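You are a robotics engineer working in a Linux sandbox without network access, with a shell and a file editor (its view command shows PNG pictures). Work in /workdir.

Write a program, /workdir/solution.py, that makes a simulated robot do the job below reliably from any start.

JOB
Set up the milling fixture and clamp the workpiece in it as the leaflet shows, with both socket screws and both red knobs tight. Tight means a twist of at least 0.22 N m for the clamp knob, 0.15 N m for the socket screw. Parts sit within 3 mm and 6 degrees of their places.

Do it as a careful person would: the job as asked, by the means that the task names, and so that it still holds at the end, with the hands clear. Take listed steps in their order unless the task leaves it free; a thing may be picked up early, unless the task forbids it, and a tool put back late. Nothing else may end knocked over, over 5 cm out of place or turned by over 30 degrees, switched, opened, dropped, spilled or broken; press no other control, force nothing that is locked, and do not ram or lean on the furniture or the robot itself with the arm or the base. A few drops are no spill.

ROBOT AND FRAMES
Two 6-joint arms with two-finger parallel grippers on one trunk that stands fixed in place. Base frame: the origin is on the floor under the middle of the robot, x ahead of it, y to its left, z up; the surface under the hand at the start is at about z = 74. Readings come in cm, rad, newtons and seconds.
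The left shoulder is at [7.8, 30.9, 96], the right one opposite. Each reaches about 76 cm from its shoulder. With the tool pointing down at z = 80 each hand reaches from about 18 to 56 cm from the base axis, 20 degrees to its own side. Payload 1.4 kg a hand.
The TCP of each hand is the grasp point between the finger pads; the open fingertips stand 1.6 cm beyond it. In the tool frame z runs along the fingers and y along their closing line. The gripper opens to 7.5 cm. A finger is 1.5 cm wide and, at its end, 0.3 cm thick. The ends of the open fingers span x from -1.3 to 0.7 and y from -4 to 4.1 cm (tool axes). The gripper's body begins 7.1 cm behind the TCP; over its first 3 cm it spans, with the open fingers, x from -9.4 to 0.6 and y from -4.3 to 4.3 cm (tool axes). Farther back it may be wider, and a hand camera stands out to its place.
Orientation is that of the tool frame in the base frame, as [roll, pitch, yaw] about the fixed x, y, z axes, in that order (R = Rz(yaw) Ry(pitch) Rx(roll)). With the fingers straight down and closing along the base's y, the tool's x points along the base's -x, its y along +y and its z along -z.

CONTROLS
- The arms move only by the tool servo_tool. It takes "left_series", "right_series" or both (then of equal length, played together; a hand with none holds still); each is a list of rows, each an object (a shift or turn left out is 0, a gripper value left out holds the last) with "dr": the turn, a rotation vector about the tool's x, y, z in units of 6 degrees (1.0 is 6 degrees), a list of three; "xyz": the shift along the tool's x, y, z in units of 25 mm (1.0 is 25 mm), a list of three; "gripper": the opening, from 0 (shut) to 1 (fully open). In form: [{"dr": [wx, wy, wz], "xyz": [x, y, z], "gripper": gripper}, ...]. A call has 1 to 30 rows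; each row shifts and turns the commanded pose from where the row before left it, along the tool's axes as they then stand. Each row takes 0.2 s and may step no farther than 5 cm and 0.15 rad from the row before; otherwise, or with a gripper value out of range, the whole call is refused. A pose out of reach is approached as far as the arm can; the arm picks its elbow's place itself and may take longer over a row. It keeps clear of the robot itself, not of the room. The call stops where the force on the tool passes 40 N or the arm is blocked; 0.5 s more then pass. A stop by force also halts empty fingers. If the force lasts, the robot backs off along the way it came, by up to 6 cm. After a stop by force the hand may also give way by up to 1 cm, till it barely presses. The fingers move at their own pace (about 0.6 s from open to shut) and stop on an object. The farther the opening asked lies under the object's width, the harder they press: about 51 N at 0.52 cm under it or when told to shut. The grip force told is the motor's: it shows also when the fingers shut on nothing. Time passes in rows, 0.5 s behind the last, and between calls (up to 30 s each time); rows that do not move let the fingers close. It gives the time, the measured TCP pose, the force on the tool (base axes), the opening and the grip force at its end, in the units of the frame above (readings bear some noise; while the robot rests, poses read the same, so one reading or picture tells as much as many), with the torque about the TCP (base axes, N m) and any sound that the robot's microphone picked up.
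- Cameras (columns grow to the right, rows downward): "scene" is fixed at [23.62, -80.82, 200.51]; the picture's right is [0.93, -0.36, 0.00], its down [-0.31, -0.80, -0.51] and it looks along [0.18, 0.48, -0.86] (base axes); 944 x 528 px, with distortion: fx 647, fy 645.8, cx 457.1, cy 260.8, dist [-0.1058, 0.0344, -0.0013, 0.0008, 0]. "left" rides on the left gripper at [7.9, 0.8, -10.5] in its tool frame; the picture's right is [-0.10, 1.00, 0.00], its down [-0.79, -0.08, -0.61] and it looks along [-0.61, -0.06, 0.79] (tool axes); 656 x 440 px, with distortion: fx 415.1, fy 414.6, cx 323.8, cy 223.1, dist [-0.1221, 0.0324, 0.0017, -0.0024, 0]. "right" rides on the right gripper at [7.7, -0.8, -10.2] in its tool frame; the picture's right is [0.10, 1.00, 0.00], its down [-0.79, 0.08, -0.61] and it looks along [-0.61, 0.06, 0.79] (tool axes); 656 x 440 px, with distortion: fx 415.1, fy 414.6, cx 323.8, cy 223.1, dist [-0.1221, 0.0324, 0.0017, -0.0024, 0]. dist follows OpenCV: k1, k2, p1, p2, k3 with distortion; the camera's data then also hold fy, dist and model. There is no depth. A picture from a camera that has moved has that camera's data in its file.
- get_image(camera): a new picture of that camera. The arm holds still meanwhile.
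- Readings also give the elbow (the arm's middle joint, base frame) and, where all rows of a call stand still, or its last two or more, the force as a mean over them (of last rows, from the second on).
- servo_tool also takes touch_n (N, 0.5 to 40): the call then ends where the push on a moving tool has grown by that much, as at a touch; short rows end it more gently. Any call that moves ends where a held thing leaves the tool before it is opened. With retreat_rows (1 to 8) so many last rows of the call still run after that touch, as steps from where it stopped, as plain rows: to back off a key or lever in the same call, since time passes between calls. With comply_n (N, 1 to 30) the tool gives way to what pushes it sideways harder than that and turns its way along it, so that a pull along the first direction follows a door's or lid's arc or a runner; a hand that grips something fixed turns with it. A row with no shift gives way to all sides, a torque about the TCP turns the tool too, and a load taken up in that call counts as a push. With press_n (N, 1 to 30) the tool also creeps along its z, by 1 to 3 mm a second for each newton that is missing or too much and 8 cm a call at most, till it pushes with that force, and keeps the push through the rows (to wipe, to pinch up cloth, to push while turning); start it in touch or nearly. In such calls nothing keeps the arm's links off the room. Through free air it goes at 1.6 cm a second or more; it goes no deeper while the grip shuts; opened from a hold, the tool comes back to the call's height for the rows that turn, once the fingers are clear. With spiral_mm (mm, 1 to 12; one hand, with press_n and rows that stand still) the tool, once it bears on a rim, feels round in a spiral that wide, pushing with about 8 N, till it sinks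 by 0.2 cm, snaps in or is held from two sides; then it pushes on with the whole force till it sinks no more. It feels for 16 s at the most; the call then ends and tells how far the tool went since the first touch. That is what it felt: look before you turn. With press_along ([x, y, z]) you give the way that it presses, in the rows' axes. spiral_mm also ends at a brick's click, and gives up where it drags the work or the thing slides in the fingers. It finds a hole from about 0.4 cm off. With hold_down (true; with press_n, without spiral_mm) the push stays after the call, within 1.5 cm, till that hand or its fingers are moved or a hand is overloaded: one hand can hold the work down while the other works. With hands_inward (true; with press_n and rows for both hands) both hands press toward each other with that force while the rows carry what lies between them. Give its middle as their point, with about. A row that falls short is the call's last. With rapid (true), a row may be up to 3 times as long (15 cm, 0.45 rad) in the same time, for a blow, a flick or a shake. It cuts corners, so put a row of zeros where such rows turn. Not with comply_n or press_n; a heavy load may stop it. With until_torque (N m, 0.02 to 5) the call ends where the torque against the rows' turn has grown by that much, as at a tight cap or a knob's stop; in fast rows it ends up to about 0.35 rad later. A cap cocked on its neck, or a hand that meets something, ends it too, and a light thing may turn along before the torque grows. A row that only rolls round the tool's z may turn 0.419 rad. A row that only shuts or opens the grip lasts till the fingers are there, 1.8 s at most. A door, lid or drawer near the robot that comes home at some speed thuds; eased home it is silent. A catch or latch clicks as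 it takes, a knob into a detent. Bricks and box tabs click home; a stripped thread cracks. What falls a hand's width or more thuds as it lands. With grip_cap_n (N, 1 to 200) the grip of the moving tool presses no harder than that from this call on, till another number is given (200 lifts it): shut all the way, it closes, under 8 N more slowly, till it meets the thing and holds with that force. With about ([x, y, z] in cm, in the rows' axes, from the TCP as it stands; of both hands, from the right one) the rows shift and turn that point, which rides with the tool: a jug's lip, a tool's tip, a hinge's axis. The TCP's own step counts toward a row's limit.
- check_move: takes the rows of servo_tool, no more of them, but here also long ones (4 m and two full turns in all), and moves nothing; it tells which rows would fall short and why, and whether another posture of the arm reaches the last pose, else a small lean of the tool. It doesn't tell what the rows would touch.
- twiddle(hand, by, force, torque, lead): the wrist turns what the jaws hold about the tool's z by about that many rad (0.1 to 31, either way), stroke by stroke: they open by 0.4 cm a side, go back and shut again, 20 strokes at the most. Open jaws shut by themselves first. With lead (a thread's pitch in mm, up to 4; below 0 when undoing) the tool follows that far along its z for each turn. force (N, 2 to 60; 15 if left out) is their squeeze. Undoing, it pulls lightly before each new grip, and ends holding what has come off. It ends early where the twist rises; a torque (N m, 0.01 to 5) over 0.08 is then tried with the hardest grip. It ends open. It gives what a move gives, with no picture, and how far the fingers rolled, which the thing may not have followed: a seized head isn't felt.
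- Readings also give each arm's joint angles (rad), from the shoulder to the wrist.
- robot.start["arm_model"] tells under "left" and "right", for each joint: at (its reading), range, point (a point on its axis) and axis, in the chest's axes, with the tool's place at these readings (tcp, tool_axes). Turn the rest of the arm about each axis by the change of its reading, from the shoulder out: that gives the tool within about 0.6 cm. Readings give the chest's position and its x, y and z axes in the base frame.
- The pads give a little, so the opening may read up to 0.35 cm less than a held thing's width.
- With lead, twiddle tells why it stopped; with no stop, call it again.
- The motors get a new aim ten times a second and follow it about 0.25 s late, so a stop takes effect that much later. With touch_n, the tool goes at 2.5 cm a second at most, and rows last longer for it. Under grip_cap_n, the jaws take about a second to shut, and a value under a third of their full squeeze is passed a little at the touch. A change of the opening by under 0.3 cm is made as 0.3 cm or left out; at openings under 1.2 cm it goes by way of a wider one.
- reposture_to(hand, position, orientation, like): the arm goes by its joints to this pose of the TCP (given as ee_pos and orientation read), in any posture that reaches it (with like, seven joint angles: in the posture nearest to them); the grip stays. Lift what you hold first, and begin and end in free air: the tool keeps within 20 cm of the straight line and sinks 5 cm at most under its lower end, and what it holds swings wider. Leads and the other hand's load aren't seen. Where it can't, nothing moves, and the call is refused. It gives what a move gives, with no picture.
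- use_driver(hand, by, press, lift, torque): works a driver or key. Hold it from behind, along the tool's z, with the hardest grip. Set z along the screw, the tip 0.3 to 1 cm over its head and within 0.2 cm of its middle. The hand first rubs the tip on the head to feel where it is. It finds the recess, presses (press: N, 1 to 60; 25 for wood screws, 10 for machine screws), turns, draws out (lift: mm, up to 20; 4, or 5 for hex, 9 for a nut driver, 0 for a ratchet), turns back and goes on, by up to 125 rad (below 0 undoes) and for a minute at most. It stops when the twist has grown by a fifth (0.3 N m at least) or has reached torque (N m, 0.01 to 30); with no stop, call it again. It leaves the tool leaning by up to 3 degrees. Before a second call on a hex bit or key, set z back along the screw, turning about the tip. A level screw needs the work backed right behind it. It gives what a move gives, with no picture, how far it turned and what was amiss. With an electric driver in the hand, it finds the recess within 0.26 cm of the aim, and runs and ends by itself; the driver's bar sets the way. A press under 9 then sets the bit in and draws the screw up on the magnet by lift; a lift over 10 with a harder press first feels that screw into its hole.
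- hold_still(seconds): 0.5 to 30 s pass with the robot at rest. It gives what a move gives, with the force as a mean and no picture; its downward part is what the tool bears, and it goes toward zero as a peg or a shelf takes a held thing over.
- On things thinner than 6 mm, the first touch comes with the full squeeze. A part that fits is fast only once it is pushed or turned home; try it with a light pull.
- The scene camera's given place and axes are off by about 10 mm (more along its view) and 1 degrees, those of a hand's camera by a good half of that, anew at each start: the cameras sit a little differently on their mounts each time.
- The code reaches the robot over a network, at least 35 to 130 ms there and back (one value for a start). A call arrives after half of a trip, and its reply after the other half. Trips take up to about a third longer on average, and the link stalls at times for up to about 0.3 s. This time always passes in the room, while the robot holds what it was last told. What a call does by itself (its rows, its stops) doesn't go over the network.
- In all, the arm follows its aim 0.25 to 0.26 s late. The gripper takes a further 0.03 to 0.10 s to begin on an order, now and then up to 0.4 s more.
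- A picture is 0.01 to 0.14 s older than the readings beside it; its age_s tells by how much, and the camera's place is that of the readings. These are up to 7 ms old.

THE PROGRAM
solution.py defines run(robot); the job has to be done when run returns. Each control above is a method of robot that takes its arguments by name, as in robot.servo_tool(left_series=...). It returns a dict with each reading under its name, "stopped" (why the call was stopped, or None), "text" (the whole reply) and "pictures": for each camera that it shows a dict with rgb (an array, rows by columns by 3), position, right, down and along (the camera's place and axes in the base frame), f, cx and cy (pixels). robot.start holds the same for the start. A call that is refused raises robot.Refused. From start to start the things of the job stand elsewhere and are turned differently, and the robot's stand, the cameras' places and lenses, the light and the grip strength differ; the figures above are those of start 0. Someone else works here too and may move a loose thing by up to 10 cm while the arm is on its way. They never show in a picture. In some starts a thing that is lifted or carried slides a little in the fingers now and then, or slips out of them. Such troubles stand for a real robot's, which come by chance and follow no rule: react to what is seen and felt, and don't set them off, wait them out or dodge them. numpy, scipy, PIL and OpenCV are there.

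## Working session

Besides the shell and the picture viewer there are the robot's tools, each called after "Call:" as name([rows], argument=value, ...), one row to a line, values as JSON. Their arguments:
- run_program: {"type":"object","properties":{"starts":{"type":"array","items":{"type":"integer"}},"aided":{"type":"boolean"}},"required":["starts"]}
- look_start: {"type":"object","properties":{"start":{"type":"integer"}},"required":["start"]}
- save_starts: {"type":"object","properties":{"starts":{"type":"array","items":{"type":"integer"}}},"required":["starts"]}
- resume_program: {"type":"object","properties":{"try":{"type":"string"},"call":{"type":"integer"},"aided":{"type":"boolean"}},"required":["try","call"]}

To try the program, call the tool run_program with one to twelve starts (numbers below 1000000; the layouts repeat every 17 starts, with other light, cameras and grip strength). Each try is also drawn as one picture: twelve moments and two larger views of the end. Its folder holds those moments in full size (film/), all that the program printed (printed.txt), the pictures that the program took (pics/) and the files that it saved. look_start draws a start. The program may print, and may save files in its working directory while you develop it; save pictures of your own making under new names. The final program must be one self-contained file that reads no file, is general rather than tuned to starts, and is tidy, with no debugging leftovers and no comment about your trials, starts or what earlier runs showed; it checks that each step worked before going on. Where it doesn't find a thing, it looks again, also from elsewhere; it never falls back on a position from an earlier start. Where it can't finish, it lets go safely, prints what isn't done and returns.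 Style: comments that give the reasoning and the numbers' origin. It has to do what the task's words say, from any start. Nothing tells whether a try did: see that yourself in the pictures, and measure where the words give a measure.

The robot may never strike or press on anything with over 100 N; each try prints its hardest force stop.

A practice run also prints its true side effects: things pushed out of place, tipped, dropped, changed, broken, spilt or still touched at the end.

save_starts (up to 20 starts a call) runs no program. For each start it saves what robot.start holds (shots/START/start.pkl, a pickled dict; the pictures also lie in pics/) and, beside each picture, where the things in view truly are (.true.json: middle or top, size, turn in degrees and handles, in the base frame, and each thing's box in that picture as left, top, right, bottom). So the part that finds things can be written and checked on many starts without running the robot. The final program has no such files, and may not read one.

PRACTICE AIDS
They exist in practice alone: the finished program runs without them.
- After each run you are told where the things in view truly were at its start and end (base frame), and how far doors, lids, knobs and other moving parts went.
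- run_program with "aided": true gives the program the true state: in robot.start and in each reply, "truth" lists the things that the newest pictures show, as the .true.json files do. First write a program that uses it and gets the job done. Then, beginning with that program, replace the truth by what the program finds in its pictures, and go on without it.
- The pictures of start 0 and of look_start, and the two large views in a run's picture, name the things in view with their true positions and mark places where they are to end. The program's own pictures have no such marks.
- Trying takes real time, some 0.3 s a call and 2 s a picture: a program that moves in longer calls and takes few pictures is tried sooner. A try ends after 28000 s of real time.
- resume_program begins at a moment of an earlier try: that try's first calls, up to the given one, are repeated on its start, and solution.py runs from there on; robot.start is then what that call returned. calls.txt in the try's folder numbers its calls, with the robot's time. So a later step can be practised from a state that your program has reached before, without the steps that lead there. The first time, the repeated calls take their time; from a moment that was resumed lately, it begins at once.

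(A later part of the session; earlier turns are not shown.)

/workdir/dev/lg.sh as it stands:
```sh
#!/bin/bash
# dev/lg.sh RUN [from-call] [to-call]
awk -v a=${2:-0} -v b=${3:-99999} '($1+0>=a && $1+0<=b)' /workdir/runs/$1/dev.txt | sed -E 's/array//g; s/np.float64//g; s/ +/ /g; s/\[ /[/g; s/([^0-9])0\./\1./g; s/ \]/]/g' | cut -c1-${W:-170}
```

Call:
run_program(starts=[38,40,42,43,45,37], aided=true)

```text
start 38: the program ran to its end; ended at 1887 s after 1048 calls; force stops 0; side effects: none; picture: runs/038_start38/film.png
truly, at the start (base frame, cm): rest button middle [61.3, 13.2, 75.2], turned 100.0 degrees; rest button middle [24.0, 21.3, 75.2], turned 17.0 degrees; shoulder pin middle [33.3, 5.3, 75.9], turned 175.0 degrees; shoulder pin middle [52.3, 21.8, 75.9], turned -83.0 degrees; heel post middle [29.3, 5.6, 76.1], turned 91.0 degrees; heel post middle [24.0, 4.1, 76.1], turned -130.0 degrees; tooling ball middle [26.4, 0.5, 76.1], turned 107.0 degrees; aluminum workpiece middle [51.4, 12.2, 74.9], turned -47.0 degrees; strap clamp middle [26.7, -8.2, 74.6], turned -78.0 degrees; thick washer middle [58.9, -23.0, 74.4], turned -52.0 degrees; strap clamp middle [37.0, -62.4, 74.6], turned 28.0 degrees; thick washer middle [42.5, -39.0, 74.4], turned 105.0 degrees; setting block middle [44.0, -29.3, 74.8], turned 10.0 degrees; clamp knob middle [30.2, -47.4, 75.2], turned 160.0 degrees; clamp knob middle [27.7, -23.8, 75.2], turned 19.0 degrees; socket screw middle [46.0, -53.1, 74.5], turned -29.0 degrees
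truly, at the end (base frame, cm): rest button middle [61.3, 13.2, 75.2], turned 100.0 degrees; rest button middle [24.0, 21.3, 75.2], turned 17.0 degrees; shoulder pin middle [33.3, 5.3, 75.9], turned 175.0 degrees; shoulder pin middle [52.3, 21.8, 75.9], turned -83.0 degrees; heel post middle [29.3, 5.6, 76.1], turned 91.0 degrees; heel post middle [24.0, 4.1, 76.1], turned -130.0 degrees; tooling ball middle [26.4, 0.5, 76.1], turned 107.0 degrees; aluminum workpiece middle [51.4, 12.2, 74.9], turned -47.0 degrees; strap clamp middle [26.7, -8.2, 74.6], turned -78.0 degrees; thick washer middle [58.9, -23.0, 74.4], turned -52.0 degrees; strap clamp middle [37.0, -62.4, 74.6], turned 28.0 degrees; thick washer middle [42.5, -39.0, 74.4], turned 105.0 degrees; setting block middle [48.2, -5.3, 76.8], turned 90.0 degrees; clamp knob middle [30.2, -47.4, 75.2], turned 160.0 degrees; clamp knob middle [27.7, -23.8, 75.2], turned 19.0 degrees; socket screw middle [48.3, -7.2, 76.9], turned 106.0 degrees

start 40: the program ran to its end; ended at 1995 s after 1202 calls; force stops 0; side effects: none; picture: runs/038_start40/film.png
truly, at the start (base frame, cm): rest button middle [52.3, 26.6, 75.2], turned -98.0 degrees; rest button middle [34.6, 35.2, 75.2], turned -111.0 degrees; shoulder pin middle [58.7, 26.7, 75.9], turned 33.0 degrees; shoulder pin middle [40.2, -0.6, 75.9], turned -42.0 degrees; heel post middle [63.6, 4.9, 74.8], turned 85.0 degrees; heel post middle [57.4, 36.3, 76.1], turned 25.0 degrees; tooling ball middle [36.7, 29.4, 76.1], turned 116.0 degrees; aluminum workpiece middle [67.6, 14.1, 74.9], turned 172.0 degrees; strap clamp middle [40.7, -44.0, 74.6], turned -12.0 degrees; thick washer middle [42.5, -23.3, 74.4], turned 142.0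 degrees; strap clamp middle [34.6, -10.9, 74.6], turned 76.0 degrees; thick washer middle [49.5, -46.2, 74.4], turned -63.0 degrees; setting block middle [72.4, -33.8, 74.8], turned 35.0 degrees; clamp knob middle [42.1, -10.7, 75.2], turned -9.0 degrees; clamp knob middle [39.1, -30.9, 75.2], turned 108.0 degrees; socket screw middle [49.9, -24.0, 74.5], turned -88.0 degrees
truly, at the end (base frame, cm): rest button middle [34.6, 35.2, 75.2], turned -111.0 degrees; shoulder pin middle [58.7, 26.7, 75.9], turned 33.0 degrees; heel post middle [63.6, 4.9, 74.8], turned 85.0 degrees; heel post middle [57.4, 36.3, 76.1], turned 25.0 degrees; tooling ball middle [36.7, 29.4, 76.1], turned 116.0 degrees; aluminum workpiece middle [67.6, 14.1, 74.9], turned 172.0 degrees; strap clamp middle [40.7, -44.0, 74.6], turned -12.0 degrees; thick washer middle [42.5, -23.3, 74.4], turned 142.0 degrees; strap clamp middle [34.6, -10.9, 74.6], turned 76.0 degrees; thick washer middle [49.5, -46.2, 74.4], turned -63.0 degrees; setting block middle [58.4, -0.5, 76.8], turned 89.0 degrees; clamp knob middle [42.1, -10.7, 75.2], turned -9.0 degrees; clamp knob middle [39.1, -30.9, 75.2], turned 108.0 degrees; socket screw middle [58.3, 1.4, 77.4], turned 151.0 degrees; socket screw middle [58.3, -2.2, 77.4], turned -131.0 degrees; yellow hex key middle [58.8, -39.7, 79.5], turned 2.0 degrees
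Trouble('the socket screw is not found')

start 42: the program ran to its end; ended at 2140 s after 1265 calls; force stops 0; side effects: none; picture: runs/038_start42/film.png
truly, at the start (base frame, cm): rest button middle [65.7, 5.4, 75.2], turned -114.0 degrees; rest button middle [66.8, 0.8, 75.2], turned 175.0 degrees; shoulder pin middle [32.9, -8.3, 75.9], turned 162.0 degrees; shoulder pin middle [30.7, 6.9, 75.9], turned -138.0 degrees; heel post middle [43.4, 1.3, 76.1], turned 155.0 degrees; heel post middle [57.8, 25.3, 76.1], turned 129.0 degrees; tooling ball middle [37.3, -6.5, 76.1], turned -36.0 degrees; aluminum workpiece middle [53.5, 16.4, 74.9], turned -64.0 degrees; strap clamp middle [35.5, -43.4, 74.6], turned 48.0 degrees; thick washer middle [55.5, -65.4, 74.4], turned -26.0 degrees; strap clamp middle [65.6, -28.4, 74.6], turned -110.0 degrees; thick washer middle [33.7, -35.4, 74.4], turned -56.0 degrees; setting block middle [47.0, -37.1, 74.8], turned 58.0 degrees; clamp knob middle [39.1, -31.3, 75.2], turned 174.0 degrees; clamp knob middle [37.5, -63.5, 75.2], turned 82.0 degrees; socket screw middle [30.3, -30.8, 74.5], turned -149.0 degrees
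truly, at the end (base frame, cm): rest button middle [65.7, 5.4, 75.2], turned -114.0 degrees; rest button middle [66.8, 0.8, 75.2], turned 175.0 degrees; shoulder pin middle [32.9, -8.3, 75.9], turned 162.0 degrees; shoulder pin middle [30.7, 6.9, 75.9], turned -138.0 degrees; heel post middle [43.4, 1.3, 76.1], turned 155.0 degrees; heel post middle [57.8, 25.3, 76.1], turned 129.0 degrees; tooling ball middle [37.3, -6.5, 76.1], turned -36.0 degrees; aluminum workpiece middle [53.5, 16.4, 74.9], turned -64.0 degrees; strap clamp middle [35.5, -43.4, 74.6], turned 48.0 degrees; thick washer middle [55.5, -65.4, 74.4], turned -26.0 degrees; strap clamp middle [65.6, -28.4, 74.6], turned -110.0 degrees; thick washer middle [33.7, -35.4, 74.4], turned -56.0 degrees; setting block middle [53.2, -10.4, 76.8], turned 90.0 degrees; clamp knob middle [39.1, -31.3, 75.2], turned 174.0 degrees; clamp knob middle [37.5, -63.5, 75.2], turned 82.0 degrees; socket screw middle [53.3, -8.6, 76.9], turned 43.0 degrees

start 43: the program ran to its end; ended at 3271 s after 1897 calls; force stops 0; side effects: none; picture: runs/038_start43/film.png
truly, at the start (base frame, cm): rest button middle [44.1, 15.7, 75.2], turned -60.0 degrees; rest button middle [36.7, 0.1, 75.2], turned -71.0 degrees; shoulder pin middle [55.7, 22.1, 75.9], turned 135.0 degrees; shoulder pin middle [61.6, 10.7, 75.9], turned -131.0 degrees; heel post middle [37.0, 24.0, 76.1], turned 145.0 degrees; heel post middle [35.3, 30.4, 76.1], turned 138.0 degrees; tooling ball middle [35.8, 34.4, 76.1], turned -30.0 degrees; aluminum workpiece middle [66.5, 20.6, 74.9], turned 118.0 degrees; strap clamp middle [42.7, -20.5, 74.6], turned 158.0 degrees; thick washer middle [68.7, -11.8, 74.4], turned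 -102.0 degrees; strap clamp middle [38.2, 6.6, 74.6], turned -154.0 degrees; thick washer middle [49.2, -32.6, 74.4], turned -120.0 degrees; setting block middle [51.8, -20.1, 74.8], turned 166.0 degrees; clamp knob middle [36.4, -50.3, 75.2], turned 159.0 degrees; clamp knob middle [42.3, -11.7, 75.2], turned 87.0 degrees; socket screw middle [55.6, -53.5, 74.5], turned -103.0 degrees
truly, at the end (base frame, cm): rest button middle [34.0, 15.7, 74.8], turned -93.0 degrees; rest button middle [36.7, 0.1, 75.2], turned -71.0 degrees; shoulder pin middle [55.7, 22.1, 75.9], turned 135.0 degrees; shoulder pin middle [61.6, 10.7, 75.9], turned -131.0 degrees; heel post middle [37.0, 24.0, 76.1], turned 145.0 degrees; heel post middle [35.3, 30.4, 76.1], turned 138.0 degrees; tooling ball middle [35.8, 34.4, 76.1], turned -30.0 degrees; aluminum workpiece middle [66.5, 20.6, 74.9], turned 118.0 degrees; strap clamp middle [42.7, -20.5, 74.6], turned 158.0 degrees; thick washer middle [68.7, -11.8, 74.4], turned -102.0 degrees; strap clamp middle [38.2, 6.6, 74.6], turned -154.0 degrees; setting block middle [58.3, 4.6, 76.8], turned 89.0 degrees; clamp knob middle [36.4, -50.3, 75.2], turned 159.0 degrees; clamp knob middle [42.3, -11.7, 75.2], turned 87.0 degrees; socket screw middle [58.3, 6.4, 77.4], turned 25.0 degrees; socket screw middle [61.4, -0.2, 74.5], turned -20.0 degrees
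Trouble('the socket screw is out of reach')

start 45: the program ran to its end; ended at 2291 s after 1344 calls; force stops 0; side effects: none; picture: runs/038_start45/film.png
truly, at the start (base frame, cm): rest button middle [52.2, 49.7, 75.2], turned -152.0 degrees; rest button middle [29.8, 37.1, 75.2], turned 149.0 degrees; shoulder pin middle [46.2, 27.9, 76.7], turned -120.0 degrees; shoulder pin middle [47.9, 54.4, 75.9], turned 139.0 degrees; heel post middle [32.7, 7.2, 76.1], turned -118.0 degrees; heel post middle [55.7, 41.0, 76.1], turned -139.0 degrees; tooling ball middle [34.1, 11.7, 76.1], turned 87.0 degrees; aluminum workpiece middle [54.9, 31.6, 74.9], turned 93.0 degrees; strap clamp middle [37.5, -42.7, 74.6], turned -67.0 degrees; thick washer middle [36.5, -29.4, 74.4], turned 83.0 degrees; strap clamp middle [33.0, -2.1, 74.6], turned 0.0 degrees; thick washer middle [33.2, -33.9, 74.4], turned -126.0 degrees; setting block middle [61.5, 10.5, 74.8], turned 37.0 degrees; clamp knob middle [41.3, -14.5, 75.2], turned -65.0 degrees; clamp knob middle [47.8, -35.3, 75.2], turned 16.0 degrees; socket screw middle [64.8, -13.8, 74.5], turned -86.0 degrees
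truly, at the end (base frame, cm): rest button middle [52.2, 49.7, 75.2], turned -152.0 degrees; rest button middle [29.8, 37.1, 75.2], turned 149.0 degrees; shoulder pin middle [46.2, 27.9, 76.7], turned -120.0 degrees; shoulder pin middle [47.9, 54.4, 75.9], turned 139.0 degrees; heel post middle [32.7, 7.2, 76.1], turned -118.0 degrees; heel post middle [55.7, 41.0, 76.1], turned -139.0 degrees; tooling ball middle [34.1, 11.7, 76.1], turned 87.0 degrees; aluminum workpiece middle [54.9, 31.6, 74.9], turned 93.0 degrees; strap clamp middle [37.5, -42.7, 74.6], turned -67.0 degrees; thick washer middle [36.5, -29.4, 74.4], turned 83.0 degrees; thick washer middle [33.2, -33.9, 74.4], turned -126.0 degrees; setting block middle [53.2, 9.6, 76.8], turned 91.0 degrees; clamp knob middle [47.8, -35.3, 75.2], turned 16.0 degrees; socket screw middle [53.3, 11.4, 76.9], turned 60.0 degrees; socket screw middle [53.3, 7.8, 76.9], turned -135.0 degrees; plug block middle [41.5, 32.8, 75.0], turned -96.0 degrees

start 37: the program ran to its end; ended at 3420 s after 1970 calls; force stops 1, the hardest at 40 N; side effects: none; picture: runs/038_start37/film.png
truly, at the start (base frame, cm): rest button middle [56.8, 4.3, 75.8], turned -13.0 degrees; rest button middle [35.6, 21.2, 75.2], turned 28.0 degrees; shoulder pin middle [38.3, 7.0, 75.9], turned -81.0 degrees; shoulder pin middle [36.4, 2.6, 75.9], turned 80.0 degrees; heel post middle [60.3, 21.4, 76.1], turned -115.0 degrees; heel post middle [67.1, -11.4, 76.1], turned 176.0 degrees; tooling ball middle [52.9, 23.8, 76.1], turned 130.0 degrees; aluminum workpiece middle [73.6, 2.2, 74.9], turned 88.0 degrees; strap clamp middle [55.0, -38.4, 74.6], turned 92.0 degrees; thick washer middle [41.1,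 -25.9, 74.4], turned 74.0 degrees; strap clamp middle [69.8, -25.0, 74.6], turned 150.0 degrees; thick washer middle [37.5, -52.1, 74.4], turned -111.0 degrees; setting block middle [43.5, -49.5, 74.8], turned -93.0 degrees; clamp knob middle [37.6, -40.8, 75.2], turned 124.0 degrees; clamp knob middle [50.2, -52.7, 75.2], turned 35.0 degrees; socket screw middle [56.8, -30.0, 74.5], turned 126.0 degrees
truly, at the end (base frame, cm): rest button middle [56.8, 4.3, 75.8], turned -13.0 degrees; rest button middle [35.6, 21.2, 75.2], turned 28.0 degrees; shoulder pin middle [38.3, 7.0, 75.9], turned -81.0 degrees; shoulder pin middle [36.4, 2.6, 75.9], turned 80.0 degrees; heel post middle [58.8, 24.0, 74.8], turned -149.0 degrees; heel post middle [67.1, -11.4, 76.1], turned 176.0 degrees; tooling ball middle [52.9, 23.8, 76.1], turned 130.0 degrees; aluminum workpiece middle [73.6, 2.2, 74.9], turned 87.0 degrees; strap clamp middle [55.0, -38.4, 74.6], turned 92.0 degrees; thick washer middle [41.1, -25.9, 74.4], turned 74.0 degrees; strap clamp middle [69.8, -25.0, 74.6], turned 150.0 degrees; thick washer middle [37.5, -52.1, 74.4], turned -111.0 degrees; setting block middle [58.4, -5.3, 76.8], turned 90.0 degrees; clamp knob middle [37.6, -40.8, 75.2], turned 124.0 degrees; clamp knob middle [50.2, -52.7, 75.2], turned 35.0 degrees; socket screw middle [58.3, -7.2, 76.9], turned 85.0 degrees
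```

```bash
cd /workdir; for s in 38 40 42 43 45 37; do echo "== $s"; W=200 dev/lg.sh 038_start$s | grep "let go\|TROUBLE\|STOPPED" | cut -c1-90; done
```

```text
== 38
 220 390 let go S[-. . -.1]t0 B[-. -.1 -.]y0t0
 269 468 let go S[-. 3.6 -.1]t0 B[-. -.1 -.]y-2t0
 360 629 let go S[-1.5 -29.2 -2.]t0 B[-. . -.]y0t0
 433 735 let go S[-. . -.1]t0 B[-. . -.]y-1t0
 524 900 let go S[-. . -.1]t0 B[-. . -.]y0t0
 572 976 let go S[-. 3.6 -.1]t0 B[.1 . -.]y0t0
 698 1189 let go S[-1.6 -29.3 -2.]t0 B[-. . -.]y0t0
 754 1268 let go S[-. . -.1]t0 B[.1 . -.]y1t0
 798 1362 STOPPED stopped in row 19 (right hand): the held thing left the tool; the comman
 860 1503 STOPPED stopped in row 8 (right hand): the held thing left the tool; the command
 872 1523 STOPPED stopped in row 4 (right hand): the held thing left the tool; the command
 883 1542 STOPPED stopped in row 8 (right hand): the held thing left the tool; the command
 896 1565 STOPPED stopped in row 8 (right hand): the held thing left the tool; the command
== 40
 293 517 let go S[-. . -.1]t0 B[-.1 . -.]y-1t0
 397 698 let go S[-. . -.1]t0 B[-. . -.]y0t0
 522 913 let go S[-. . -.1]t0 B[-. .1 -.]y-2t0
 615 1085 let go S[-. . -.1]t0 B[-.1 -.1 -.]y-2t0
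 633 1118 STOPPED stopped in row 8 (right hand): the held thing left the tool; the command
 633 1118 TROUBLE the socket screw slipped out of the fingers
 685 1224 STOPPED stopped in row 10 (right hand): the held thing left the tool; the comman
 685 1224 TROUBLE the socket screw slipped out of the fingers
== 42
 255 451 let go S[-. . -.1]t0 B[-. -.1 -.]y-1t0
 331 588 let go S[-. . -.1]t0 B[-. .1 -.]y-1t0
 422 748 let go S[-. . -.1]t0 B[-. .1 -.]y-1t0
 508 864 let go S[-. . -.1]t0 B[-. -.1 -.]y-1t0
 612 1031 let go S[-. . -.1]t0 B[1.2 .5 -.]y46t0
 617 1038 TROUBLE the setting block doesn't stay in its place
 768 1257 let go S[-. . -.1]t0 B[-. .1 -.]y-3t0
 822 1341 let go S[-. . -.1]t0 B[-. .1 -.]y0t0
 919 1503 let go S[-. . -.1]t0 B[-. . -.]y1t0
1014 1632 let go S[.3 .1 .]t1 B[.2 .1 -.]y6t0
1134 1872 STOPPED stopped in row 7 (right hand): the held thing left the tool; the command
1261 2135 STOPPED stopped in row 6 (right hand): the held thing left the tool; the command
== 43
 290 536 let go S[-. . -.1]t0 B[.1 -.1 -.]y2t0
 368 680 let go S[-. . -.1]t0 B[.1 . -.]y1t0
 514 927 let go S[-. . -.1]t0 B[.1 -.1 -.]y1t0
 548 983 let go S[-. . -.1]t0 B[-. . -.]y1t0
 659 1178 let go S[-. . -.1]t0 B[-. -.1 -.]y1t0
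 728 1292 let go S[-. . -.1]t0 B[-.1 .1 -.]y-1t0
 865 1517 let go S[-. . -.1]t0 B[-. . -.]y0t0
 966 1660 TROUBLE the hand doesn't settle over its aim
1071 1816 let go S[-. 3.7 -.1]t5 B[-.3 .2 -.]y-13t0
1098 1861 TROUBLE the setting block doesn't stay in its place
1307 2229 let go S[-. . -.1]t0 B[-. . -.]y-1t0
== 45
 256 441 let go S[-. . -.1]t0 B[-.1 . -.]y0t0
 335 573 let go S[-. . -.1]t0 B[-. . -.]y2t0
 409 699 STOPPED stopped in row 7 (left hand): the held thing left the tool; the commanded
 409 699 TROUBLE the socket screw slipped out of the fingers
 463 786 let go S[-. . -.1]t0 B[-. .1 -.]y2t0
 566 1009 let go S[-. . -.1]t0 B[-. . -.]y2t0
 693 1211 let go S[-. . -.1]t0 B[-1.1 .6 -.]y-40t0
 698 1217 TROUBLE the setting block doesn't stay in its place
 851 1450 let go S[-. . -.1]t0 B[-.1 . -.]y-1t0
 895 1514 let go S[-. . -.1]t0 B[-. -.1 -.]y2t0
 978 1660 let go S[-. . -.1]t0 B[-. . -.]y1t0
1032 1739 let go S[-. . -.1]t0 B[-.1 -.1 -.]y0t0
1180 2004 STOPPED stopped in row 2 (left hand): the held thing left the tool; the commande
== 37
 212 389 let go S[-1.5 -26.4 -3.]t81 B[-.2 -.1 -.]y0t0
 265 470 let go S[-1.4 -1.4 -1.]t82 B[9.7 15.2 -2.]y53t0
 296 521 TROUBLE the setting block doesn't stay in its place
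 670 1182 let go S[-. . -.1]t0 B[-. -.1 -.]y-2t0
 684 1214 STOPPED stopped in row 24 (left hand): the force on the tool passed its limit at
 793 1428 let go S[-. . -.1]t0 B[-.1 .1 -.]y-2t0
 923 1654 let go S[-. . -.1]t0 B[.4 .1 -.]y13t0
1043 1829 let go S[-. . -.1]t0 B[.1 . -.]y0t0
1173 2061 let go S[-. . -.1]t0 B[-.1 .1 -.]y-3t0
1217 2136 let go S[-. . -.1]t0 B[-. -.1 -.]y-1t0
1341 2348 let go S[-. . -.1]t0 B[-. . -.]y-1t0
1386 2424 let go S[-. . -.1]t0 B[-. -.1 -.]y1t0
1952 3393 STOPPED stopped in row 5 (right hand): the held thing left the tool; the command
```

```bash
cd /workdir; wc -l dev/src/*; ls runs | tail -30
```

```text
   111 dev/src/00_head.py
    99 dev/src/10_chain.py
   253 dev/src/20_arm.py
   176 dev/src/30_view.py
   237 dev/src/40_shapes.py
   146 dev/src/50_calib.py
   219 dev/src/55_fit.py
   136 dev/src/60_find.py
    76 dev/src/70_plan.py
   133 dev/src/72_grips.py
   213 dev/src/75_cell.py
   263 dev/src/78_moves.py
   351 dev/src/80_hands.py
   125 dev/src/85_turn.py
   171 dev/src/90_job.py
  2709 total
034_start12
034_start14
034_start3
034_start8
035_start20
035_start23
035_start24
035_start25
035_start27
035_start29
035_start31
035_start33
036_start37
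036_start42
037_start34
037_start35
037_start36
037_start38
037_start39
037_start40
037_start41
037_start43
037_start45
037_start46
038_start37
038_start38
038_start40
038_start42
038_start43
038_start45
```

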